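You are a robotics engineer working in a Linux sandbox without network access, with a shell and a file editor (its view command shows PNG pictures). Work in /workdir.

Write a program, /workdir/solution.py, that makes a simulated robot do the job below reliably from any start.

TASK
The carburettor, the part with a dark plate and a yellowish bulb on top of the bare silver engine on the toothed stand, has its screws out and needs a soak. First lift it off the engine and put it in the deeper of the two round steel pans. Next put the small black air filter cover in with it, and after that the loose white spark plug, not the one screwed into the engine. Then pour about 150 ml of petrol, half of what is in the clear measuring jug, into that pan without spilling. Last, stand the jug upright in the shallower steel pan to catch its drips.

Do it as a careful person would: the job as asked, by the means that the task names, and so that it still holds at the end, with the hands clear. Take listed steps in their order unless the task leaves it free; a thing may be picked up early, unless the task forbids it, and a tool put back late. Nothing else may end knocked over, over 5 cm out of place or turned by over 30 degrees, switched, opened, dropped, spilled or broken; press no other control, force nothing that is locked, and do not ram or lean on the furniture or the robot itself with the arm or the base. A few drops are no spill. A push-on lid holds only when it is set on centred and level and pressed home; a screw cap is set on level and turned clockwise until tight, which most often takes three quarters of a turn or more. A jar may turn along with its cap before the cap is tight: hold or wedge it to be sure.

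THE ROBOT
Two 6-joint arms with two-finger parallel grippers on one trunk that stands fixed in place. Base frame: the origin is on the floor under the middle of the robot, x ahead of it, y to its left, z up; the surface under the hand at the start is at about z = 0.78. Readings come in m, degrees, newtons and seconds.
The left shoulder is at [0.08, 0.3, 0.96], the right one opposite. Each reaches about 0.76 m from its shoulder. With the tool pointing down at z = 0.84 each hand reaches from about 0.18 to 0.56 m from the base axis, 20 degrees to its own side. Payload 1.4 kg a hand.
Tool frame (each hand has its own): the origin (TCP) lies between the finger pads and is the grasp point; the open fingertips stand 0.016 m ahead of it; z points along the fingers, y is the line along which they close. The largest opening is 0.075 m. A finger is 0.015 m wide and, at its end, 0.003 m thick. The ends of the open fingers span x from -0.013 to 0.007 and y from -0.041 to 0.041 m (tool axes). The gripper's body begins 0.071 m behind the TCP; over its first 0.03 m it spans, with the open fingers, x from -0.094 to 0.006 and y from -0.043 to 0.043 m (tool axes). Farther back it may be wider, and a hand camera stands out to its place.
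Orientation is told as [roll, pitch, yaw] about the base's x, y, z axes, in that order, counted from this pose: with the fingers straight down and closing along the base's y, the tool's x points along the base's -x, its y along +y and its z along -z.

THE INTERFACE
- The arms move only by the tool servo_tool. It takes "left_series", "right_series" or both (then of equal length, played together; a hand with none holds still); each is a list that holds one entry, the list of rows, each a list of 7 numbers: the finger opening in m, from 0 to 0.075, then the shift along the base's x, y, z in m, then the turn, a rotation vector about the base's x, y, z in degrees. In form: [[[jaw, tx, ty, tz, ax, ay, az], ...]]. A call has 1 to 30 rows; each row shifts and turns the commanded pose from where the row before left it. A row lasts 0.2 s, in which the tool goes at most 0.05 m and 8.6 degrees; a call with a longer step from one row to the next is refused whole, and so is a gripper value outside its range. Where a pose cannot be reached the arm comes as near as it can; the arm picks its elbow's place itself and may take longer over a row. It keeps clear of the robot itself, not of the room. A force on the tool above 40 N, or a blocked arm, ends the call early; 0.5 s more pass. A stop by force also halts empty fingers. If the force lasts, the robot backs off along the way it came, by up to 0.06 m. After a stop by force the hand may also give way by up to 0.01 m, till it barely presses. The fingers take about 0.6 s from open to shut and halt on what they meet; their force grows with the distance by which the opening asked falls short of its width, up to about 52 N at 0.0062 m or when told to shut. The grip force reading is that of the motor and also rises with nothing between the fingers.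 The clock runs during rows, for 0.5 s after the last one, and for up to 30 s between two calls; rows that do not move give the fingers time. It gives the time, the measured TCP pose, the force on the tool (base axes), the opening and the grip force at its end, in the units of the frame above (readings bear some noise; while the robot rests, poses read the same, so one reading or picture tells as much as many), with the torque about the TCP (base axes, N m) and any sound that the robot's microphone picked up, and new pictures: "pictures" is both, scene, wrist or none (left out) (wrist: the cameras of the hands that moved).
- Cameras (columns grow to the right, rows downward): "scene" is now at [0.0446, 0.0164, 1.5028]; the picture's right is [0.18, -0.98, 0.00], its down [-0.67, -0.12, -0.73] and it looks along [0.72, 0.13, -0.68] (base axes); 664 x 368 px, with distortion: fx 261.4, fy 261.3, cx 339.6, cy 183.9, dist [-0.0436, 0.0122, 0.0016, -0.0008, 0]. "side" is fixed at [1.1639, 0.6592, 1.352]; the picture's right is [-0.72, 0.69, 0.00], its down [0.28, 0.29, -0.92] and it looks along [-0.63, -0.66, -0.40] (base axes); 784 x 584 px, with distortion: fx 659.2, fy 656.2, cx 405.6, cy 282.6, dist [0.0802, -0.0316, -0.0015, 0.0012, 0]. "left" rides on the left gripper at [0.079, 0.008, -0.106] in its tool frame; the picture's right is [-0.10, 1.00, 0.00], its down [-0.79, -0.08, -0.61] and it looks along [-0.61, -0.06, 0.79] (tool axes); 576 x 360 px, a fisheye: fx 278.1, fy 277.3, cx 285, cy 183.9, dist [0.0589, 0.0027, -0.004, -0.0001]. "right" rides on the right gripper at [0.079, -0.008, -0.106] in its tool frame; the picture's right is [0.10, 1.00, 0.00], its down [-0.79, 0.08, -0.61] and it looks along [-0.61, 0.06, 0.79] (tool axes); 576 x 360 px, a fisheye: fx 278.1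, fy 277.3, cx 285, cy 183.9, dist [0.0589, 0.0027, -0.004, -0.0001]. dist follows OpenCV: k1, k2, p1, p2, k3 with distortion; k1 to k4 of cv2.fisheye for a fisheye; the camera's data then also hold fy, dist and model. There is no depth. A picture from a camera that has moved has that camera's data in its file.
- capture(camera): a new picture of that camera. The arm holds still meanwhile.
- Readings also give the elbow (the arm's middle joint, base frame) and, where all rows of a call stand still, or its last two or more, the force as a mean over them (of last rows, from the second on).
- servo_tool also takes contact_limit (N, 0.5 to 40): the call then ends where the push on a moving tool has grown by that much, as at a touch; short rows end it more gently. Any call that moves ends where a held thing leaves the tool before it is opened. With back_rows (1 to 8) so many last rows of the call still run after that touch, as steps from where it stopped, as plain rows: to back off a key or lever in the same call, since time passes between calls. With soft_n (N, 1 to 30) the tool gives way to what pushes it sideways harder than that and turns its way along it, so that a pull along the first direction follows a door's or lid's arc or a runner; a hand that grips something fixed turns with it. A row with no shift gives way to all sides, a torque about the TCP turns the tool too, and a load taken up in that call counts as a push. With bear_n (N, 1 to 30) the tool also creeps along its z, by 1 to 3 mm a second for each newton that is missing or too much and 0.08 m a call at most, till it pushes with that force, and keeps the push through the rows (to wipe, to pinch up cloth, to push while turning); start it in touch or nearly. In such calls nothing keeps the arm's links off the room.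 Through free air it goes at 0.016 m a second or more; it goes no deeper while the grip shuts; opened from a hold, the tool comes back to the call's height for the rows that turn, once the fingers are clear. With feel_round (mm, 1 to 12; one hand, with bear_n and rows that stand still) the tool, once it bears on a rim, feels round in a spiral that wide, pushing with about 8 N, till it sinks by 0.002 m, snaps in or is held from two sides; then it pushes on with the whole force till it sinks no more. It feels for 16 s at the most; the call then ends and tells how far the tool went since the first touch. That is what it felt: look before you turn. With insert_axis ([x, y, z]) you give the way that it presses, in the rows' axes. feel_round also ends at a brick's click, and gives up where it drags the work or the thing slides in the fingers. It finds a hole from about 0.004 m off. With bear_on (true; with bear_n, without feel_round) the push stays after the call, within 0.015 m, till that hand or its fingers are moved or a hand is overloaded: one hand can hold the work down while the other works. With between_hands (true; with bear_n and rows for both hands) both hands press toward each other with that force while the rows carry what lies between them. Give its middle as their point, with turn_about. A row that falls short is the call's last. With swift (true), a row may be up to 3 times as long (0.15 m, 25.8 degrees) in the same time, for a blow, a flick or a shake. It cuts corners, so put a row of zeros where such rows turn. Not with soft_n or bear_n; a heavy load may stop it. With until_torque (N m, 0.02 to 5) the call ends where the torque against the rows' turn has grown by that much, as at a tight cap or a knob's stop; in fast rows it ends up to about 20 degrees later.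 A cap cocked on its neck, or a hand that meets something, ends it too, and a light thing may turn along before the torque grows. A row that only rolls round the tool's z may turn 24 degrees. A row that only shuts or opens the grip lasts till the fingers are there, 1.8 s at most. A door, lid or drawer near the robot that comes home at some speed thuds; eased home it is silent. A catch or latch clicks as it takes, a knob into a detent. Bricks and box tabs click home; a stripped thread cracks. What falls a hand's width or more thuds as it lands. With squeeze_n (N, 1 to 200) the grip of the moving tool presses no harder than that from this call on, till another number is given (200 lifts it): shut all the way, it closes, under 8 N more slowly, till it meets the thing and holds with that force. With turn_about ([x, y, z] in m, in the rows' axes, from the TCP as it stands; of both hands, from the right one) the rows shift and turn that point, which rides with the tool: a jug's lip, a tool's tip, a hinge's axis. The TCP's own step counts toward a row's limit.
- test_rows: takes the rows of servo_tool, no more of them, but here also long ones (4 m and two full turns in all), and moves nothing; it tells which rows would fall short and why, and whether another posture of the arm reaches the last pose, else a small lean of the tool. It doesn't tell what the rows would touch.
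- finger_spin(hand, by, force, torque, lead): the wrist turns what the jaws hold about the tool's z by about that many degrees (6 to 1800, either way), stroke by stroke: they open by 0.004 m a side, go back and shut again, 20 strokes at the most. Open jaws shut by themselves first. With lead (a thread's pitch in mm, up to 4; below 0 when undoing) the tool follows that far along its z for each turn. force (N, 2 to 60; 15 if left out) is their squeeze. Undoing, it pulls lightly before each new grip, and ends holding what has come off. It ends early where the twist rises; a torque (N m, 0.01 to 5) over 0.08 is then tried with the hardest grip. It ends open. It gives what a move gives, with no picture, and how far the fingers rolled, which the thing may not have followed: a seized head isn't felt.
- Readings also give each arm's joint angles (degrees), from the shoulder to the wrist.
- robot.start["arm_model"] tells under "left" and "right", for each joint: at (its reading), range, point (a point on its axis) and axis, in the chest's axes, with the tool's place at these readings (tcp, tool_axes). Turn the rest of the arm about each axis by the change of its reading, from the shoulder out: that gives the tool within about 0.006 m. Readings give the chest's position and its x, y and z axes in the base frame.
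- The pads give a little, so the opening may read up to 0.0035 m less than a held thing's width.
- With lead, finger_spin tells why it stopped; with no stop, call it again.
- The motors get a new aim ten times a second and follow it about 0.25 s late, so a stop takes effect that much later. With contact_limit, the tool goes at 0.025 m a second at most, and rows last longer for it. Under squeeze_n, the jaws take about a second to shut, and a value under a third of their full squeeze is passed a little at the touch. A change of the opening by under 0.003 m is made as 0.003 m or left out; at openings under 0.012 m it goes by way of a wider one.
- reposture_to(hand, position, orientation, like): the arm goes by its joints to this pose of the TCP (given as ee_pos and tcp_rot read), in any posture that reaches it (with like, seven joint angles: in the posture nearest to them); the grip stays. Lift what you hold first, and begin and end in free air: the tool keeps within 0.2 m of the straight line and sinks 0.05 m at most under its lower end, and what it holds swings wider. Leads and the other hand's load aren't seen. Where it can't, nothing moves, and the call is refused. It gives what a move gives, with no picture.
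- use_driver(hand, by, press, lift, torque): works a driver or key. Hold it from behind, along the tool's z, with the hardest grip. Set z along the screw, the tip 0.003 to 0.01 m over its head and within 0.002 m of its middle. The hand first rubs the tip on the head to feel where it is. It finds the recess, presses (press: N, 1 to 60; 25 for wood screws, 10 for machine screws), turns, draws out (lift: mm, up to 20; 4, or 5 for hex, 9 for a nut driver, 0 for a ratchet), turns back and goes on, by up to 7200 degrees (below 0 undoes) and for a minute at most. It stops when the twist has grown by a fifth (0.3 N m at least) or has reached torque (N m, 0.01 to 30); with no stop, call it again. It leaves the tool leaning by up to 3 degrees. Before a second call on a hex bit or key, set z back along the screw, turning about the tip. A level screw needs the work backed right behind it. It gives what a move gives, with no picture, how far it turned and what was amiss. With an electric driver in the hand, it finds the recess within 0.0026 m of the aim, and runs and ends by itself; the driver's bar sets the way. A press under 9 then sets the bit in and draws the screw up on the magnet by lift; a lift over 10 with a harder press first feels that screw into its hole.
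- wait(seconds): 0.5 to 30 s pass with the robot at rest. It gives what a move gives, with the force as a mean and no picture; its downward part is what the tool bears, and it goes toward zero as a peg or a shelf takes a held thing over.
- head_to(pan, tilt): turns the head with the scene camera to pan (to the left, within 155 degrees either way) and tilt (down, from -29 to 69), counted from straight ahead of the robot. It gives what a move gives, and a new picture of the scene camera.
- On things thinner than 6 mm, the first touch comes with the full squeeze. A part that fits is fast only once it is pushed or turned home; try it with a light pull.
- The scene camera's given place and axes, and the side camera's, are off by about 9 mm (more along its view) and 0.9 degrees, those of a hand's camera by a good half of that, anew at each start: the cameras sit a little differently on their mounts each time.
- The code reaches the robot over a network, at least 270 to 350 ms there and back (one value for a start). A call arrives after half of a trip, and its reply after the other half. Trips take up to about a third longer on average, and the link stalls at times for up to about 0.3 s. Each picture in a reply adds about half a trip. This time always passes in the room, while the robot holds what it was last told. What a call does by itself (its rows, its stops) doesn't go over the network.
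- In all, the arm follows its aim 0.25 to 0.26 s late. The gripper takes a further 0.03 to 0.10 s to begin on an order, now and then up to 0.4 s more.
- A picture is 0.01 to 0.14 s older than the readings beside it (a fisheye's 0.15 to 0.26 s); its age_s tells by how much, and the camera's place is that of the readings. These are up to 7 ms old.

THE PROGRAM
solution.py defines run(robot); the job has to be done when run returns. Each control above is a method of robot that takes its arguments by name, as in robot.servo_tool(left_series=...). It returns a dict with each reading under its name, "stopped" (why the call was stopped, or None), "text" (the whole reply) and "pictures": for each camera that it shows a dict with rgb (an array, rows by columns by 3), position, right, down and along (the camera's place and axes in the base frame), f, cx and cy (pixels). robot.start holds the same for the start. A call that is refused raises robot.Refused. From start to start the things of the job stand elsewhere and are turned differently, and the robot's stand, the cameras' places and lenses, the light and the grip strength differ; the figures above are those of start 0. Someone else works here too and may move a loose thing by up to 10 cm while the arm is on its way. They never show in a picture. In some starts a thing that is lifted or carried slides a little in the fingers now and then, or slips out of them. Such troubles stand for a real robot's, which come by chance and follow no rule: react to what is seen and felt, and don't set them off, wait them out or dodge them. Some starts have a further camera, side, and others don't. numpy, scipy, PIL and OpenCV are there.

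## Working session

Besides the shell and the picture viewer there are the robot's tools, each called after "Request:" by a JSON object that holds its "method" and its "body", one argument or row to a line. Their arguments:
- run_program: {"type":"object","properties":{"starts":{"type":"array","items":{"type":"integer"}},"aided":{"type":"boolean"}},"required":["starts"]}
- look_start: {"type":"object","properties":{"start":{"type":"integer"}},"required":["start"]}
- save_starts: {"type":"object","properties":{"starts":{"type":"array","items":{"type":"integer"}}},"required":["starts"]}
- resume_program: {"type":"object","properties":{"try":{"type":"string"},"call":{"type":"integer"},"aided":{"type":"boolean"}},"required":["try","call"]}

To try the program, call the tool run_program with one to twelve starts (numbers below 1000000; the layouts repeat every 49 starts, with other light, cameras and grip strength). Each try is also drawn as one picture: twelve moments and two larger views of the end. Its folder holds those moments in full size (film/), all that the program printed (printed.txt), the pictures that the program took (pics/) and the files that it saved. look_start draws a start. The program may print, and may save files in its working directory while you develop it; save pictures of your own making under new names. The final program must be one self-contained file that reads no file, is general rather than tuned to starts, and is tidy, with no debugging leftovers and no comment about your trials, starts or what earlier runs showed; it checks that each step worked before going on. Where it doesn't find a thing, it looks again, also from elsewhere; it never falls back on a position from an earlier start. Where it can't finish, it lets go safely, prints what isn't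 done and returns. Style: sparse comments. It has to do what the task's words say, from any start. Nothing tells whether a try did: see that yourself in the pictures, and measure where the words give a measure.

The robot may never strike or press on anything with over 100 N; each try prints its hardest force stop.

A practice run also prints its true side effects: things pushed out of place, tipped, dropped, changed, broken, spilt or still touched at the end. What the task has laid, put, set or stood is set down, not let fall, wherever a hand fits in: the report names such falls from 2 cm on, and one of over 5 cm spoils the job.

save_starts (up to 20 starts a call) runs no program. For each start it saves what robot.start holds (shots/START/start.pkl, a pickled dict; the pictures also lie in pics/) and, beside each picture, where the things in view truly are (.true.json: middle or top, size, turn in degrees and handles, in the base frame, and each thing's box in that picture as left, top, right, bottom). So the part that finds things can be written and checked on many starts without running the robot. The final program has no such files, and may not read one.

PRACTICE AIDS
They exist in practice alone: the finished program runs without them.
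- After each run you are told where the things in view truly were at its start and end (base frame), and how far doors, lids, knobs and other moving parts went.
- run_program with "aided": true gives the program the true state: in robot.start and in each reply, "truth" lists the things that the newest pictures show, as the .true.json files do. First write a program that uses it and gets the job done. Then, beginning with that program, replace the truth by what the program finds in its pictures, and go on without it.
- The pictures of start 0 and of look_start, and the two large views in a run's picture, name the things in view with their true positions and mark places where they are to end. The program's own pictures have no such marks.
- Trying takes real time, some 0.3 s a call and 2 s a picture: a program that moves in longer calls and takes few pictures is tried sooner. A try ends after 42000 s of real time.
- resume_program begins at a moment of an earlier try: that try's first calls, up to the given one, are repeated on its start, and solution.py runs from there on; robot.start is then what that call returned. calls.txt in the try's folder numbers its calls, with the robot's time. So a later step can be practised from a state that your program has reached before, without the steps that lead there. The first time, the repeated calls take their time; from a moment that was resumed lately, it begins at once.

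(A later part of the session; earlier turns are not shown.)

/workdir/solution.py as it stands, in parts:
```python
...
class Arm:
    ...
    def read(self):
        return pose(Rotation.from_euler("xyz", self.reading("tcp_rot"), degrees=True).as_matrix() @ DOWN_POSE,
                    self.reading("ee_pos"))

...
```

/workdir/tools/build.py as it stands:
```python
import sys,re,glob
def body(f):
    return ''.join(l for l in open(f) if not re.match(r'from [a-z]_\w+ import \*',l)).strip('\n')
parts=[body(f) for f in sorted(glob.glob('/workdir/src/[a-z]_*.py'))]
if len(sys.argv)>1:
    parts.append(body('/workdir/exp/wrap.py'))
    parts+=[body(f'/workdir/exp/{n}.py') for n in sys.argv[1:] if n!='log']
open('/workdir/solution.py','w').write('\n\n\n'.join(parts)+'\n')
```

```bash
cd /workdir && python tools/build.py && wc solution.py && awk 'length>120' solution.py && python tools/unused.py; ls runs | tail -20; cat runs/026_start314/diag.txt | cut -c1-220 | head -120
```

```text
  2160  12644 103886 solution.py
025_start228
025_start248
025_start249
025_start252
025_start253
025_start256
025_start266
025_start269
025_start272
025_start274
026_start294
026_start296
026_start299
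026_start303
026_start306
026_start313
026_start314
026_start317
026_start319
026_start320
[48] identify tin 3 0.57 err 0,-2,0 yaw 0 tilt 0/0 guess err -1,1,-1 yaw 0 tilt 0/0 1s
[58] identify carb 3 0.44 err -5,-1,2 yaw 0 tilt 1/0 guess err -3,-0,1 yaw -3 tilt 0/0 1s
[63] track carb False was err -5,-1,2 yaw 0 tilt 1/0 now err -1,-2,-0 yaw 0 tilt 1/0 1s
[67] track carb False was err -1,-2,-0 yaw 0 tilt 1/0 now err 0,-5,-1 yaw -1 tilt 1/0 1s
[76] in_hand carb was err -2,-3,-1 yaw -1 tilt 3/2 now err -2,-4,1 yaw -1 tilt 2/2 w 0.0589 0s
[83] in_hand carb was err -3,-3,2 yaw -1 tilt 1/1 now err -3,-3,3 yaw -1 tilt 1/1 w 0.0589 0s
[84] track tin False was err 0,-2,0 yaw 0 tilt 0/0 now err 1,-3,0 yaw 0 tilt 0/0 1s
[90] release carb [-10.   4.  24.]
[95] after carb 2 0.44 was err -2,-3,3 yaw -1 tilt 0/0 now err -3,0,0 yaw 1 tilt 2/0
[106] identify cover 3 0.59 err -0,0,0 yaw -1 tilt 0/0 guess err 0,0,0 yaw -3 tilt 0/0 1s
[112] track cover False was err -0,0,0 yaw -1 tilt 0/0 now err -0,0,1 yaw -0 tilt 0/0 1s
[117] track cover False was err -0,0,1 yaw -0 tilt 0/0 now err -0,0,1 yaw -0 tilt 1/0 1s
[126] in_hand cover was err 0,1,1 yaw 0 tilt 2/2 now err 0,1,1 yaw 0 tilt 2/2 w 0.058 0s
[137] in_hand cover was err 1,-2,2 yaw 1 tilt 1/1 now err 1,-2,2 yaw 0 tilt 0/1 w 0.058 0s
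[138] track tin False was err 1,-3,0 yaw 0 tilt 0/0 now err 1,-2,1 yaw 0 tilt 0/0 1s
[146] release cover [-16.   6.  56.]
[151] after cover 2 0.38 was err 2,-2,3 yaw 1 tilt 0/0 now err 2,-2,0 yaw 1 tilt 2/0
[162] identify plug 3 0.51 err -1,-1,1 yaw -1 tilt 90/90 guess err -2,-4,1 yaw 0 tilt 90/90 1s
[168] track plug False was err -1,-1,1 yaw -1 tilt 90/90 now err -1,-1,1 yaw -1 tilt 90/90 1s
[172] track plug False was err -1,-1,1 yaw -1 tilt 90/90 now err -1,-1,1 yaw -1 tilt 90/90 1s
[187] track tin False was err 1,-2,1 yaw 0 tilt 0/0 now err 2,-1,-1 yaw 0 tilt 0/0 1s
[199] track tin False was err -5,1,-1 yaw 0 tilt 0/0 now err 1,-1,-1 yaw 0 tilt 0/0 1s
[207] release plug [ 33. -36.  31.]
[212] after plug 2 0.36 was err 3,-1,12 yaw 137 tilt 90/65 now err 0,4,6 yaw 135 tilt 132/65
[223] identify dish 3 0.34 err 3,-4,-0 yaw 0 tilt 1/0 guess err 4,-2,-1 yaw 0 tilt 0/0 0s
[233] identify tin 3 0.53 err 1,-3,-1 yaw 0 tilt 1/0 guess err 2,-2,-1 yaw 0 tilt 0/0 1s
[242] identify jug 3 0.37 err -0,-4,1 yaw -1 tilt 0/0 guess err -3,-1,0 yaw -19 tilt 0/0 2s
[249] track jug False was err -0,-4,1 yaw -1 tilt 0/0 now err -1,-4,1 yaw -2 tilt 1/0 1s
[254] track jug False was err -1,-4,1 yaw -2 tilt 1/0 now err -2,-6,1 yaw -3 tilt 1/0 1s
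[263] in_hand jug was err -4,1,3 yaw -5 tilt 5/5 now err -1,-1,3 yaw -7 tilt 5/5 w 0.0096 0s
[266] track tin False was err 1,-3,-1 yaw 0 tilt 1/0 now err 1,-3,-1 yaw 0 tilt 1/0 1s
[278] in_hand jug was err -0,-3,3 yaw -10 tilt 46/45 now err 0,-4,3 yaw -10 tilt 46/45 w 0.0096 2s
[278] petrol 0.56 303 3s {'tilt': 45}
[284] track tin False was err 1,-3,-1 yaw 0 tilt 1/0 now err 1,-3,-1 yaw 0 tilt 1/0 1s
[284] in_hand jug was err -1,-5,4 yaw -11 tilt 50/50 now err -1,-5,4 yaw -11 tilt 50/50 w 0.0096 0s
[303] in_hand jug was err -2,-5,2 yaw -7 tilt 24/24 now err -1,-5,2 yaw -7 tilt 24/24 w 0.0096 2s
[303] petrol 0.53 148 4s {'tilt': 24}
[311] in_hand jug was err 1,-2,1 yaw -7 tilt 1/1 now err 0,-2,-0 yaw -6 tilt 1/1 w 0.0096 1s
[312] track dish False was err 3,-4,-0 yaw 0 tilt 1/0 now err 3,-4,-0 yaw 0 tilt 1/0 1s
[318] release jug [ -6. -20.  87.]
[326] after jug 3 0.26 was err -4,-2,1 yaw -11 tilt 0/0 now err 2,-3,1 yaw 0 tilt 1/0
[326] Done; poured about 155 of 303 ml.
[326] cpu 122 real 3958
```

```bash
cd /workdir && sed -n 180,215p runs/026_start314/calls.txt | cut -c1-200; cat runs/026_start314/printed.txt | tail; cat src/h_job.py
```

```text
180 471.6 s capture
181 482.4 s servo_tool
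182 489.2 s servo_tool
183 496.2 s servo_tool
184 499.4 s servo_tool
185 500.4 s servo_tool
186 500.7 s capture
187 501.6 s capture
188 504.1 s servo_tool
189 505.7 s servo_tool
190 506.7 s servo_tool
191 507.7 s servo_tool
192 511.0 s servo_tool
193 512.2 s servo_tool
194 515.5 s servo_tool
195 520.0 s servo_tool
196 521.0 s servo_tool
197 522.0 s servo_tool
198 522.3 s capture
199 523.0 s capture
200 525.5 s servo_tool
201 527.9 s servo_tool
202 529.0 s servo_tool
203 530.0 s servo_tool
204 531.0 s servo_tool
205 533.6 s servo_tool
206 534.6 s servo_tool
207 536.1 s servo_tool
208 539.3 s servo_tool
209 544.6 s servo_tool
210 545.0 s capture
211 548.1 s servo_tool
212 548.5 s capture
213 557.7 s servo_tool
214 564.5 s servo_tool
215 567.3 s servo_tool
Done; poured about 155 of 303 ml.
cpu 122 real 3958
from g_scene import *
POUR_ML = 150.0
# At this tilt the jug holds 150 ml; each degree more or less changes that by so much.
HALF_TILT, ML_PER_DEGREE = 69.1, 15.5
LIP_OUT = 0.053
# The pads lie along the handle's bar, which slopes outwards a little.
HANDLE = pose(rot(Y * math.radians(2.6)) @ tool_axes(90, 66), (0.0945, 0.005, 0.078))
# bearing, distance and height of the tool from the arm's foot; its azimuth, lean and roll
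SURVEY = [(25, 0.42, 0.99, 0, 8, 0), (35, 0.47, 0.985, 10, 8, 70), (20, 0.50, 1.03, 0, 28, -10),
          (30, 0.38, 1.0, -25, 12, -70), (45, 0.44, 0.985, -15, 0, 30), (22, 0.40, 1.02, 25, 18, 40),
          (28, 0.42, 0.985, -10, 20, -45), (15, 0.36, 0.99, 0, 35, 0)]


def required(result, reason):
    if result is None:
        raise Trouble(reason)
    return result


class Worker:
    """Moving about, looking for things and picking them up."""

    def __init__(self, robot):
        self.rig = Rig(robot)
        self.cal, self.scene = self.rig.cal, Scene(self.rig)
        self.overview = None

    def reach(self, arm, T, margin=0.025):
        arm.own = np.zeros(6)
        for margin in (margin, margin, 0.012, 0.006):
            path = self.scene.route(arm, self.cal.joints_for(arm.side, T), margin)
            if path is not None and arm.play(path):
                return True
        return False

    def go(self, arm, T, margin=0.025):
        if arm.holds("jug"):
            self.carry(arm, T)
        elif not self.reach(arm, T, margin):
            raise Trouble("no free way for the arm")

    def carry(self, arm, T):
        """Takes the jug to a pose without tipping it, no higher than it must go."""
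        arm.own = np.zeros(6)
        here, options = arm.tool, []
        for rise, aside in itertools.product(np.arange(0, 0.15, 0.02), square(0.06, 0.06)):
            z = max(here[2, 3], T[2, 3]) + rise
            A, B = (pose(P[:3, :3], np.r_[P[:2, 3], z]) for P in (here, T))
            stops = [here, A, shifted(blend(A, B, 0.5), aside), B, T]
            poses = [blend(P, Q, s) for P, Q in (stops[1:3], stops[2:4]) for s in np.linspace(0, 1, 9)]
            options.append((100 * rise + 50 * np.linalg.norm(aside), poses, stops))
        stops = required(self.scene.choose(arm, options, touch=("bench",), room=0.5, least=0.008), "no way for the jug")
        arm.follow(np.vstack([line(A, B) for A, B in zip(stops, stops[1:])]))

    def withdraw(self, arm, far=0.06, rises=(0, 0.25, 0.5, 0.75, 1)):
        """Draws the hand back, or up, by the way that leaves it most room."""
        here = arm.tool
        paths = [line(here, shifted(here, far * unit(rise * UP - (1 - rise) * here[:3, 2]))) for rise in rises]
        gaps = [self.scene.clearance(arm, self.cal.joints_for(arm.side, path)) for path in paths]
        k = np.argmax([np.minimum(g, 0.004).sum() for g in gaps])
        if gaps[k][0] > -1:
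            arm.follow(paths[k][gaps[k] > -1], 0.008)

    @staticmethod
    def parked(arm):
        if arm.load:
            return shifted(arm.load.origin, UP * 0.035)
        out = np.sign(arm.foot[1])
        return pose(tool_axes(60 * out, 10), np.r_[arm.foot[:2], 1.03] + heading(60 * out) * 0.25)

    def park(self, but=None):
        for arm in self.rig.arms:
            if arm is not but and gap(arm.tool, self.parked(arm))[0] > 0.05:
                self.go(arm, self.parked(arm))

    def clear_the_view(self):
        for arm in self.rig.arms:
            start = arm.read
            raised = [pose(rot(-Y * lean) @ start[:3, :3], np.r_[start[:2, 3] - (0.015, 0), max(start[2, 3], 1.01)])
                      for lean in np.radians(np.arange(0, 40, 2))]
            q = arm.chain.solve(np.array(raised))
            q = q[np.argmax(arm.chain.room(q) > 3)]
            arm.play(np.vstack([np.linspace(arm.q, q, 6)[1:], np.linspace(q, arm.chain.solve(self.parked(arm)), 14)]))

    def survey(self):
        """Calibrates the cameras and arms from above everything but the engine."""
        scene, cal = self.scene, self.cal
        cal.overview = scene.look(*AHEAD)
        scene.note("carb", required(next(iter(scene.guesses("carb", cal.overview)), None), "no engine in sight"))
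        scene.things["clutter"] = (np.eye(4), [("box", (0.2, -1, 0), (1.5, 1, BENCH + 0.135))])
        for arm in self.rig.arms:
            out = np.sign(arm.foot[1])
            for swing, far, z, turn, lean, roll in SURVEY:
                options = [(0.3 * aside + 0.2 * more, [T], T) for aside in (0, 12, 25, 40) for more in (0, 7, 14)
                           for way in [out * (swing - 25 + aside)]
                           for T in [pose(tool_axes(way + out * turn, lean + more, out * roll),
                                          np.r_[arm.foot[:2], z] + heading(way) * far)]
                           if scene.distance(T[:3, 3], ("clutter",)) > 0.12]
                T = scene.choose(arm, options, least=0.035)
                if T is not None:
                    self.go(arm, T, 0.04)
                    cal.shots[arm.side].append(arm.shoot())
            self.go(arm, self.parked(arm), 0.04)
        if min(cal.solve().values()) < 3:
            raise Trouble("the hands' pictures do not match the head's")
        scene.find_edge(cal.overview)
        for name in KINDS:
            for guess in scene.guesses(name, cal.overview)[:1]:
                scene.note(name, guess)
        del scene.things["clutter"]

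    def look_at(self, arm, point, far, sides=(-35, 0, 35)):
        """Pictures of a place from several sides."""
        shots = []
        for side in sides:
            options = [(0.2 * abs(lean - 12) + 60 * more + 0.3 * abs(side - turn), [T], T)
                       for lean in range(-4, 62, 8) for more in (0, 0.04, 0.08, 0.14) for turn in {side, side / 2}
                       for T in [aimed(point, far + more, bearing(point - arm.foot) + turn, lean)]]
            T = self.scene.choose(arm, options, least=0.025)
            if T is not None and self.reach(arm, T):
                shots.append(arm.shoot())
        if shots:
            self.cal.learn(shots)
        return shots

    def arms_by_reach(self, point):
        return sorted(self.rig.arms, key=lambda arm: np.linalg.norm(point - arm.foot))

    def inspect(self, name, guess, arm):
        """The score and pose of a thing, from close pictures of the place where it may be."""
        shape = KINDS[name].shape
        for _ in range(2):
            point, shots = apply(guess, shape.middle), []
            if not any(other.load for other in self.rig.arms):
                looker = arm or self.arms_by_reach(point)[0]
                self.park(but=looker)
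                shots = self.look_at(looker, point, 0.21 + 0.8 * shape.radius)
            score, guess = self.scene.identify(name, shots, self.overview, guess)
            if score < 0.4 * KINDS[name].sure or np.linalg.norm(apply(guess, shape.middle) - point) < 0.05:
                break
        return score, guess

    def seek(self, name, arm=None):
        """Searches the head's pictures for a thing and checks the likeliest places from close by."""
        scene, sure = self.scene, KINDS[name].sure
        found = []
        for head, count, enough in ((AHEAD, 1, 1), (AHEAD, 3, LIKELY), ((20, 48), 3, LIKELY), ((-20, 48), 3, LIKELY)):
            self.park()
            self.overview = scene.look(*head)
            for guess in scene.guesses(name, self.overview)[:count]:
                found.append(self.inspect(name, guess, arm))
                if found[-1][0] > sure:
                    break
            score, T = best_of(found)
            if score > enough * sure:
                scene.note(name, T)
                return True
        return False

    def find(self, name, arm=None):
        if not self.seek(name, arm):
            raise Trouble(f"the {KINDS[name].label} is nowhere to be seen")

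    def take(self, arm, name, grasp, width, opening, stops=(0.09, 0.045), lift=0.05):
        """Closes in on a thing, looking again on the way, grips it and lifts it. The grasp is in the thing's axes."""
        scene, kind = self.scene, KINDS[name]
        self.park(but=arm)
        arm.grip(opening)
        self.go(arm, back(scene.where(name) @ grasp, stops[0]), 0.02)
        for far in stops:
            T = back(scene.where(name) @ grasp, far)
            arm.slide(T)
            arm.settle(T)
            if scene.track(name, arm.sight(), scene.look()):
                raise Trouble(f"the {kind.label} has been moved")
        if name in PARTS:
            scene.before[name] = self.overview
        self.close_on(arm, scene.where(name) @ grasp, width)
        H = inv(arm.tool) @ scene.where(name)
        H[1, 3] -= apply(H, grasp[:3, 3])[1]
        arm.load = Load(name, kind.shape.skin(kind.shape.radius / 4), H, arm.tool)
        scene.things[name] = (scene.where(name), [])
        arm.slide(shifted(arm.tool, UP * lift), 0.008)

    def close_on(self, arm, T, width):
        """Shuts the fingers at a pose. Where their tips catch on something wider, they take hold farther back."""
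        opening = arm.jaw
        for retreat in (0, 0.004, 0.008):
            if retreat:
                arm.grip(opening)
            arm.slide(back(T, 0.028), 0.006)
            arm.settle(back(T, 0.028), 0.008)
            if arm.arrive(back(T, retreat), 0.006) > 0.007:
                raise Trouble("the fingers have met something on their way")
            arm.grip(0)
            self.rig.call("wait", seconds=0.6)
            if arm.width < width + 0.005:
                break
        if arm.empty or abs(arm.width - width) > 0.014:
            raise Trouble("the fingers have no proper hold")

    def check_hold(self, arm, shots):
        """Updates the held thing's pose. Tells whether it has slid. The fingers hide too much of the plug."""
        shape, old, H = KINDS[arm.load.name].shape, arm.held, arm.load.pose
        if shape is JUG:
            H = in_hand(shape, shots, H, roll=0)
            H = pose(rot(Z * (HANDLE[2, 1] - H[1, 2]) / H[0, 2])) @ H
        elif shape is not PLUG:
            H = in_hand(shape, shots, H)
        arm.load = arm.load._replace(pose=H)
        return np.linalg.norm(arm.held - old, axis=1).mean() > 0.005

    def lower_into(self, arm, pan, plan, hover, short=0.012):
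        """Takes the held thing over a pan, checks that neither has shifted, and lowers it. Tells whether it is down."""
        scene = self.scene
        if pan in scene.lost:
            self.find(pan)
        for turn in range(5):
            P = plan(arm) @ arm.load.pose
            offset = P[:3, 3] - scene.where(pan)[:3, 3]
            above = shifted(P, UP * hover) @ inv(arm.load.pose)
            self.go(arm, above)
            arm.settle(above)
            shot = arm.sight()
            slid = self.check_hold(arm, [shot])
            if not (scene.track(pan, shot, scene.look()) or slid and turn < 3):
                break
        else:
            raise Trouble("the pan keeps shifting")
        T = pose(P[:3, :3], scene.where(pan)[:3, 3] + offset) @ inv(arm.load.pose)
        arm.slide(shifted(T, UP * hover), 0.008)
        arm.slide(shifted(T, UP * hover / 2), 0.008)
        arm.settle(shifted(T, UP * hover / 2), 0.008)
        if arm.arrive(T, 0.004) > short:
            arm.slide(shifted(arm.tool, UP * hover), 0.008)
            return False
        return True

    def release(self, arm, opening):
        self.scene.note(arm.load.name, arm.tool @ arm.load.pose)
        arm.grip(opening)

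    def recover(self):
        """Opens hands that have lost their load, and backs the hands away from what they are near."""
        scene = self.scene
        self.rig.call("wait", seconds=1.5)
        for arm in self.rig.arms:
            if arm.load and arm.empty:
                scene.note(arm.load.name, scene.lowered(arm.tool @ arm.load.pose, arm.load.points))
                arm.load = None
            if not arm.load and arm.jaw == 0:
                arm.grip(arm.width + 0.016)
            if arm.holds("jug"):
                self.right_the_jug(arm)
            elif gap(arm.tool, self.parked(arm))[0] > 0.05:
                self.withdraw(arm)

    def right_the_jug(self, arm):
        """Turns the jug upright about its middle, clear of what is under it."""
        P = arm.tool @ arm.load.pose
        turn = np.cross(P[:3, 2], UP) / np.sinc(math.acos(min(P[2, 2], 1)) / np.pi)
        poses = moved(P, apply(P, JUG.middle), np.outer(np.linspace(0, 1, 16), np.r_[turn, 0, 0, 0]))
        for Q in poses:
            lowest = self.scene.lowered(shifted(Q, UP * 0.08), JUG.skin(0.008), 0.02, ("engine", "trunk"))
            Q[2, 3] = max(Q[2, 3], lowest[2, 3])
        arm.follow(poses @ inv(arm.load.pose))


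class Job(Worker):
    """The steps of the task. Each can be begun again after trouble."""

    def __init__(self, robot):
        super().__init__(robot)
        self.full = self.left_over = self.steepest = None
        self.laid = set()

    def pinch_for(self, arm, name):
        """A grasp of a part as it lies, and its pinch; it leans as the arm will have to over the deep pan."""
        scene, kind = self.scene, KINDS[name]
        P, tin = scene.where(name), scene.where("tin")[:3, 3]
        leans = np.arange(40 if name == "carb" else 30, 56, 5)
        q = self.cal.joints_for(arm.side, [pose(tool_axes(bearing(tin - arm.foot), a), tin + UP * 0.06) for a in leans])
        wanted = leans[np.minimum(arm.chain.room(q), 20 if name == "carb" else 30).argmax()]
        tips = oblong(-0.002, -kind.opening / 2, 0.007, kind.opening / 2, 0.016)
        floor = scene.ground(name, P)[2] + 0.0045
        options = []
        for pinch, sign, roll, yaw in itertools.product(kind.pinches, (1, -1), (0, -5, 5, -10, 10),
                                                        (0, -10, 10, -20, 20, -32, 32, -45, 45)):
            axes = facing(sign * P[:3, :3] @ pinch.axis)
            axes = rot_z(yaw) @ rot(axes[:, 0] * math.radians(roll)) @ axes[:, [1, 2, 0]]
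            pitched = axes @ turns(Y, np.radians(range(0, 360, 5)))
            contacts = apply(P, pinch.point + np.outer((-0.5, 0.5), pinch.axis) * pinch.width)
< truncated lines 331-359 >
...:3])
                 for k, rest in enumerate(kind.rests) for yaw in range(0, 360, 10 if name == "carb" else 20)
                 for x, y in itertools.product(tips if k in (0, len(kind.rests) - 1) else [0], repeat=2)]
        q = self.cal.joints_for(arm.side, [pose(M @ H[:3, :3].T, tin + UP * 0.05) for _, M in tries])
        options = []
        for (tip, M), room in zip(tries, arm.chain.room(q)):
            R = M @ H[:3, :3].T
            if room < 3 or R[2, 2] > -0.5:
                continue
            heights = resting_heights(tops, points @ R.T, spots) + 0.002
            costs = 1000 * (heights - BENCH) + astray
            if name == "carb":
                costs += tip + 30 * (M[2, 2] < 0.8) + 0.15 * abs(wrap(bearing(M[:, 1]) + 80))
            elif name == "cover":
                costs += 0.6 * tip + 10 * abs(M[:, 0] @ carb[:3, 1])
            for k in np.argsort(costs)[:2]:
                T = pose(R, np.r_[tin[:2] + spots[k], heights[k]] - R @ centre)
                options.append((costs[k], [T, shifted(T, UP * 0.07)], T))
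        return required(scene.choose(arm, options, self.slack(arm), touch=("bench", "tin") + PARTS),
                        "no way to reach into the deep pan")

    @staticmethod
    def slack(arm):
        return min(JAW, 1.15 * arm.width + 0.004)

    def pick(self, name):
        """Picks a part up and gives the arm, or None if it may stay where it lies in the deep pan."""
        scene, kind = self.scene, KINDS[name]
        if name in scene.before:
            self.find("tin", self.rig.left)
        seen = self.seek(name)
        inside = name in scene.before and scene.in_tin(name)
        if not seen and not inside:
            raise Trouble(f"the {kind.label} is nowhere to be seen")
        choice = next(((arm, *way) for arm in self.arms_by_reach(scene.middle(name))
                       if seen and (way := self.pinch_for(arm, name))), None)
        if inside:
            # What has tumbled into the pan gets one try at being laid down properly.
            if choice is None or name in self.laid:
                return None
            self.laid.add(name)
        arm, grasp, pinch = required(choice, f"no way to grip the {kind.label}")
        self.take(arm, name, grasp, pinch.width, kind.opening)
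        # The pads turn the part square to themselves.
        axis = arm.load.pose[:3, :3] @ pinch.axis
        arm.load = arm.load._replace(pose=pose(rot(np.cross(axis, Y) * np.sign(axis[1]))) @ arm.load.pose)
        self.check_hold(arm, [arm.shoot()])
        return arm

    def transfer(self, name):
        arm = next((arm for arm in self.rig.arms if arm.load), None) or self.pick(name)
        if arm is None:
            return
        if not any(self.lower_into(arm, "tin", self.berth, 0.07, short) for short in (0.012, 0.03)):
            raise Trouble("something is in the way over the deep pan")
        self.release(arm, self.slack(arm))
        self.laid.add(name)
        self.withdraw(arm, 0.07, rises=[1])
        if not self.lies_in_tin(arm, name):
            raise Trouble(f"the {KINDS[name].label} has not stayed in the deep pan")

    def lies_in_tin(self, arm, name):
        """Looks how a part has come to rest. Down in its gap, little shows of the plug."""
        scene, kind = self.scene, KINDS[name]
        shots = self.look_at(arm, scene.middle(name), 0.22, (-25, 25))
        views = shots or [scene.look()]
        score, T = fit(kind.shape, views, scene.where(name), 0.008, 15, blocked=scene.hiding(name), floor=BENCH)
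        if name == "plug" and score > 0.3 * kind.sure:
            return True
        if score < 0.9 * kind.sure:
            better, toppled = scene.identify(name, shots, scene.look(), scene.where(name))
            score, T = max(score + 0.02, better), toppled if better > score + 0.35 * kind.sure else T
        if score > LIKELY * kind.sure:
            scene.note(name, T)
        else:
            self.seek(name)
        return scene.in_tin(name)

    def handle_room(self, arm, P):
        """Degrees of joint room for taking a jug at this pose by its handle, or 0."""
        T = P @ HANDLE
        q = self.cal.joints_for(arm.side, [T, back(T, 0.08), shifted(T, UP * 0.08)])
        room = arm.chain.room(q).min()
        return room if room > 8 and self.scene.clearance(arm, q, 0.03, ("jug",)).min() > 0.01 else 0

    def turn_jug(self, arm):
        """Takes the jug by its rim and turns it, just off the bench, so that its handle comes within reach."""
        P, angles = self.scene.where("jug"), np.arange(-240, 241, 10)
        for shift in sorted(square(0.1, 0.05), key=np.linalg.norm):
            rooms = np.array([self.handle_room(arm, shifted(P, shift) @ pose(rot_z(a))) for a in angles])
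            rooms = ndimage.minimum_filter1d(rooms, 3)
            if rooms.any() and P[0, 3] + shift[0] > min(self.scene.edge + 0.05, P[0, 3] - 0.001):
                break
        else:
            raise Trouble("the jug's handle is out of reach")
        options = []
        for angle, room in zip(angles, rooms):
            path = np.array([shifted(P, share * shift + UP * 0.016) @ pose(rot_z(share * angle))
                             for share in np.linspace(0, 1, 10)])
            cost = np.abs(angles[rooms > 0] - angle).min() + 0.03 * abs(angle) - 0.3 * min(room, 30)
            for at, sign, flip, lean in itertools.product((50, 70, 90, 110, 130), (1, -1), (90, -90), (0, 10, 20, 30)):
                grasp = pose(rot(heading(sign * at + 90) * math.radians(5)) @ tool_axes(sign * at + flip, lean),
                             heading(sign * at) * 0.058 + UP * 0.137)
                poses = path @ grasp
                options.append((cost + 0.1 * lean, [back(poses[0], 0.06), *poses, back(poses[-1], 0.06)],
                                (grasp, inv(poses[0]) @ poses)))
        grasp, moves = required(self.scene.choose(arm, options, 0.036, touch=("jug",)), "no way to turn the jug")
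        self.take(arm, "jug", grasp, 0.005, 0.036, stops=(0.07, 0.045), lift=0.018)
        path = shifted(arm.load.origin, UP * 0.016) @ moves
        arm.follow(np.vstack([line(A, B) for A, B in zip(path, path[1:])]))
        arm.settle(path[-1], 0.01)
        self.set_down(arm, shifted(path[-1], -UP * 0.016))

    def set_down(self, arm, T):
        arm.arrive(T, 0.004)
        self.release(arm, arm.width + 0.018)
        self.withdraw(arm)

    def hold_jug(self):
        """Makes sure that the right hand has the jug by its handle."""
        arm = self.rig.right
        if arm.load and gap(inv(arm.load.pose), HANDLE)[0] > 0.05:
            self.put_back(arm)
        for _ in range(4):
            if arm.load:
                return arm
            self.find("jug", arm)
            if self.handle_room(arm, self.scene.where("jug")):
                self.take(arm, "jug", HANDLE, 0.0095, 0.03, stops=(0.08, 0.045), lift=0.035)
                self.check_hold(arm, [arm.shoot()])
            else:
                self.turn_jug(arm)
        raise Trouble("the jug's handle does not come within reach")

    def tilted(self, azimuth, tilts):
        """Poses of the jug with its lip towards the deep pan, as low as the pan and what is in it allow."""
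        skin, tin = JUG.skin(0.008), self.scene.where("tin")[:3, 3]
        poses = []
        for tilt in tilts:
            R, early = rot_z(azimuth + 180) @ rot(-Y * math.radians(tilt)), max(0, 1 - tilt / 45)
            P = pose(R, tin + UP * 0.22 - heading(azimuth) * (LIP_OUT + 0.035 * early) - R @ SPOUT)
            poses.append(self.scene.lowered(P, skin, 0.012 + 0.008 * early, ("engine", "trunk")))
        return np.array(poses)

    def pouring_side(self, arm):
        """The way to pour so that the petrol falls into a gap and not onto the parts."""
        tops = ndimage.gaussian_filter(self.scene.relief(self.scene.where("tin")[:3, 3], 0.06), 4)
        options = []
        for azimuth in range(60, 181, 10):
            i, j = np.round((0.06 - heading(azimuth)[:2] * (LIP_OUT - 0.01)) / CELL).astype(int)
            options.append((0.05 * abs(azimuth - 120) + 500 * (tops[i, j] - BENCH),
                            self.tilted(azimuth, (0, 20, 40, 60, 78)) @ inv(arm.load.pose), azimuth))
        return required(self.scene.choose(arm, options, touch=("bench", "tin") + PARTS), "no way to pour")

    def gauge(self, arm, azimuth, tilts, expected):
        """Reads the volume in the jug from its surface at a few tilts; a faint or surprising reading is repeated."""
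        readings = []
        for series in (tilts, np.array(tilts[::-1]) - 4):
            shots = []
            for tilt in series:
                self.tilt_to(arm, azimuth, tilt)
                self.rig.call("wait", seconds=0.8)
                shots.append(arm.shoot())
            self.check_hold(arm, shots)
            readings.append(petrol_in(shots, arm.load.pose, expected))
            if readings[-1][0] > 0.22 and abs(readings[-1][1] - expected) < 20:
                break
        score, volume = best_of(readings)
        if score < 0.18:
            print("The petrol's level is too faint to read; going by the jug's tilt.")
            return expected
        return volume

    @staticmethod
    def tilt_of(arm):
        P = arm.tool @ arm.load.pose
        return math.degrees(math.atan2(P[2, 0], P[2, 2]))

    def tilt_to(self, arm, azimuth, tilt, step=0.012, turn=3.0):
        start = self.tilt_of(arm)
        poses = self.tilted(azimuth, np.linspace(start, tilt, int(abs(tilt - start) / 3) + 2)[1:]) @ inv(arm.load.pose)
        arm.follow(poses, step, turn)
        return poses[-1]

    def pour(self):
        scene = self.scene
        if not self.rig.right.load:
            self.find("dish", self.rig.right)
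            self.find("tin", self.rig.right)
        elif "tin" in scene.lost:
            self.find("tin")
        arm = self.hold_jug()
        azimuth = self.pouring_side(arm)
        self.go(arm, self.tilted(azimuth, [0])[0] @ inv(arm.load.pose))
        if scene.track("tin", arm.shoot(), scene.look()):
            raise Trouble("the deep pan has been moved")
        volume = self.gauge(arm, azimuth, (22, 30, 38, 46), 2 * POUR_ML if self.steepest is None else POUR_ML)
        self.full = self.full or volume
        wanted = self.full - (POUR_ML + self.full / 2) / 2
        for _ in range(4):
            if volume < wanted + 14:
                break
            self.steepest = (HALF_TILT + (POUR_ML - wanted) / ML_PER_DEGREE if self.steepest is None
                             else self.steepest + min(0.9 * (volume - wanted) / ML_PER_DEGREE, 3))
            arm.settle(self.tilt_to(arm, azimuth, 50))
            shot = arm.shoot()
            if scene.track("tin", shot, scene.look()):
                raise Trouble("the deep pan has been moved")
            self.check_hold(arm, [shot])
            arm.settle(self.tilt_to(arm, azimuth, 53 + max(0, 300 - volume) / 16), 0.012)
            self.tilt_to(arm, azimuth, self.steepest - 2, 0.002, 0.3)
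            self.tilt_to(arm, azimuth, self.steepest, 0.001, 0.25)
            self.rig.call("wait", seconds=2.5)
            volume = self.gauge(arm, azimuth, (48, 40, 32, 24), wanted)
        self.tilt_to(arm, azimuth, 0)
        self.left_over = volume
        if volume > wanted + 25:
            raise Trouble("too little has come out")

    def dish_pose(self, arm):
        """The tool's pose that stands the jug in the shallow pan. To reach a far pan, the jug leans a little."""
        dish, H = self.scene.where("dish")[:3, 3], arm.load.pose
        away, now = unit((dish - arm.foot) * (1, 1, 0)), bearing((arm.tool @ H)[:3, 0])
        leans, options = np.radians((0, 4, 8, 12, 15)), []
        for yaw, lean, short in itertools.product(range(-120, 121, 5), leans, (0, 0.006, 0.012)):
            T = pose(rot(np.cross(away, UP) * lean) @ rot_z(now + yaw),
                     dish + UP * (0.015 + 0.047 * math.sin(lean)) - away * short) @ inv(H)
            options.append((60 * lean + 600 * short + 0.02 * abs(yaw), [T, shifted(T, UP * 0.045), back(T, 0.04)], T))
        return required(self.scene.choose(arm, options, touch=("bench", "dish"), room=1),
                        "the shallow pan is out of reach")

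    def jug_in_dish(self, arm):
        scene = self.scene
        dish = scene.where("dish")
        shots = self.look_at(arm, apply(dish, UP * 0.07), 0.3, (-20, 20))
        self.park()
        views = shots + [scene.look(*AHEAD)]
        score, P = fit(JUG, views, scene.where("jug"), 0.008, (8, 8, 10), blocked=scene.hiding("jug"))
        scene.note("jug", P)
        return score > 0.5 * KINDS["jug"].sure and np.hypot(*(P - dish)[:2, 3]) < 0.03 and P[2, 2] > 0.985

    def stand_jug(self):
        arm = self.rig.right
        if not arm.load:
            self.find("jug", arm)
            if not self.handle_room(arm, self.scene.where("jug")) and self.jug_in_dish(arm):
                return
        self.hold_jug()
        if not self.lower_into(arm, "dish", self.dish_pose, 0.045):
            raise Trouble("something is in the way over the shallow pan")
        self.release(arm, 0.026)
        P = self.scene.where("jug")
        self.scene.note("jug", pose(rot_z(bearing(P[:3, 0])), self.scene.ground("jug", P)))
        self.withdraw(arm, 0.045)
        if not self.jug_in_dish(arm):
            raise Trouble("the jug does not stand upright in the shallow pan")

    def put_back(self, arm):
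        self.go(arm, self.parked(arm))
        self.set_down(arm, arm.load.origin)

    def attempt(self, step, tries):
        """Gives what went wrong last, or None."""
        reason = None
        for _ in range(tries):
            try:
                if reason:
                    self.recover()
                step()
                return None
            except Trouble as trouble:
                reason = str(trouble)
                print(f"Trouble: {reason}")
        return reason

    def finish(self):
        for arm in self.rig.arms:
            if arm.load:
                self.put_back(arm)
        self.park()


def run(robot):
    job = Job(robot)
    steps = [("raise the hands", job.clear_the_view, 2),
             ("look the bench over", job.survey, 2),
             ("find the deep pan", lambda: job.find("tin", job.rig.left), 2),
             *((f"put the {KINDS[name].label} in the deep pan", lambda name=name: job.transfer(name), 6)
               for name in PARTS),
             ("pour the petrol", job.pour, 5),
             ("stand the jug in the shallow pan", job.stand_jug, 4)]
    for k, (_, step, tries) in enumerate(steps):
        reason = job.attempt(step, tries)
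        if reason:
            print(f"Not done ({reason}): " + "; ".join(text for text, _, _ in steps[k:]))
            job.attempt(job.recover, 1)
            break
    else:
        print(f"Done; poured about {job.full - job.left_over:.0f} of {job.full:.0f} ml.")
    job.attempt(job.finish, 3)
```

```bash
cd /workdir && grep -n -i -E "truth|open\(|pickle|debug|diag|start [0-9]|trial|run 0|/workdir|\.save|imwrite|import " solution.py; grep -n "print(" solution.py; grep -n "#" solution.py | cut -c1-170; python -c "import ast;ast.parse(open('solution.py').read())"; cp solution.py old/solution_027.py; head -40 solution.py
```

```text
1:import copy
2:import functools
3:import itertools
4:import math
5:from collections import namedtuple
7:import cv2
8:import numpy as np
9:from scipy import ndimage, optimize
10:from scipy.sparse import csgraph
11:from scipy.spatial import ConvexHull
12:from scipy.spatial.transform import Rotation
15:DOWN_POSE = np.diag([-1.0, 1.0, -1.0])
2030:            print("The petrol's level is too faint to read; going by the jug's tilt.")
2133:                print(f"Trouble: {reason}")
2155:            print(f"Not done ({reason}): " + "; ".join(text for text, _, _ in steps[k:]))
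2159:        print(f"Done; poured about {job.full - job.left_over:.0f} of {job.full:.0f} ml.")
330:    # joint zeros, arm foot, camera mount, give of the joints under load
538:# pose: of the thing in the tool's axes; origin: the tool's pose when it was taken
882:# Kinds of marks: any edge, a step in brightness, a step in yellowness, red print.
1371:    # The jug's own bottom looks like a very low level.
1543:# At this tilt the jug holds 150 ml; each degree more or less changes that by so much.
1546:# The pads lie along the handle's bar, which slopes outwards a little.
1548:# bearing, distance and height of the tool from the arm's foot; its azimuth, lean and roll
1898:            # What has tumbled into the pan gets one try at being laid down properly.
1904:        # The pads turn the part square to themselves.
import copy
import functools
import itertools
import math
from collections import namedtuple

import cv2
import numpy as np
from scipy import ndimage, optimize
from scipy.sparse import csgraph
from scipy.spatial import ConvexHull
from scipy.spatial.transform import Rotation

UP = np.array([0.0, 0.0, 1.0])
DOWN_POSE = np.diag([-1.0, 1.0, -1.0])


def unit(v):
    v = np.asarray(v, float)
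    return v / max(np.linalg.norm(v), 1e-12)


def rot(vec):
    return cv2.Rodrigues(np.asarray(vec, float).reshape(3, 1))[0]


def rotvec(R):
    return Rotation.from_matrix(R).as_rotvec()


def rot_z(deg):
    return rot(UP * math.radians(deg))


def heading(deg):
    return np.array([math.cos(math.radians(deg)), math.sin(math.radians(deg)), 0.0])


def bearing(v):
    return math.degrees(math.atan2(v[1], v[0]))
```

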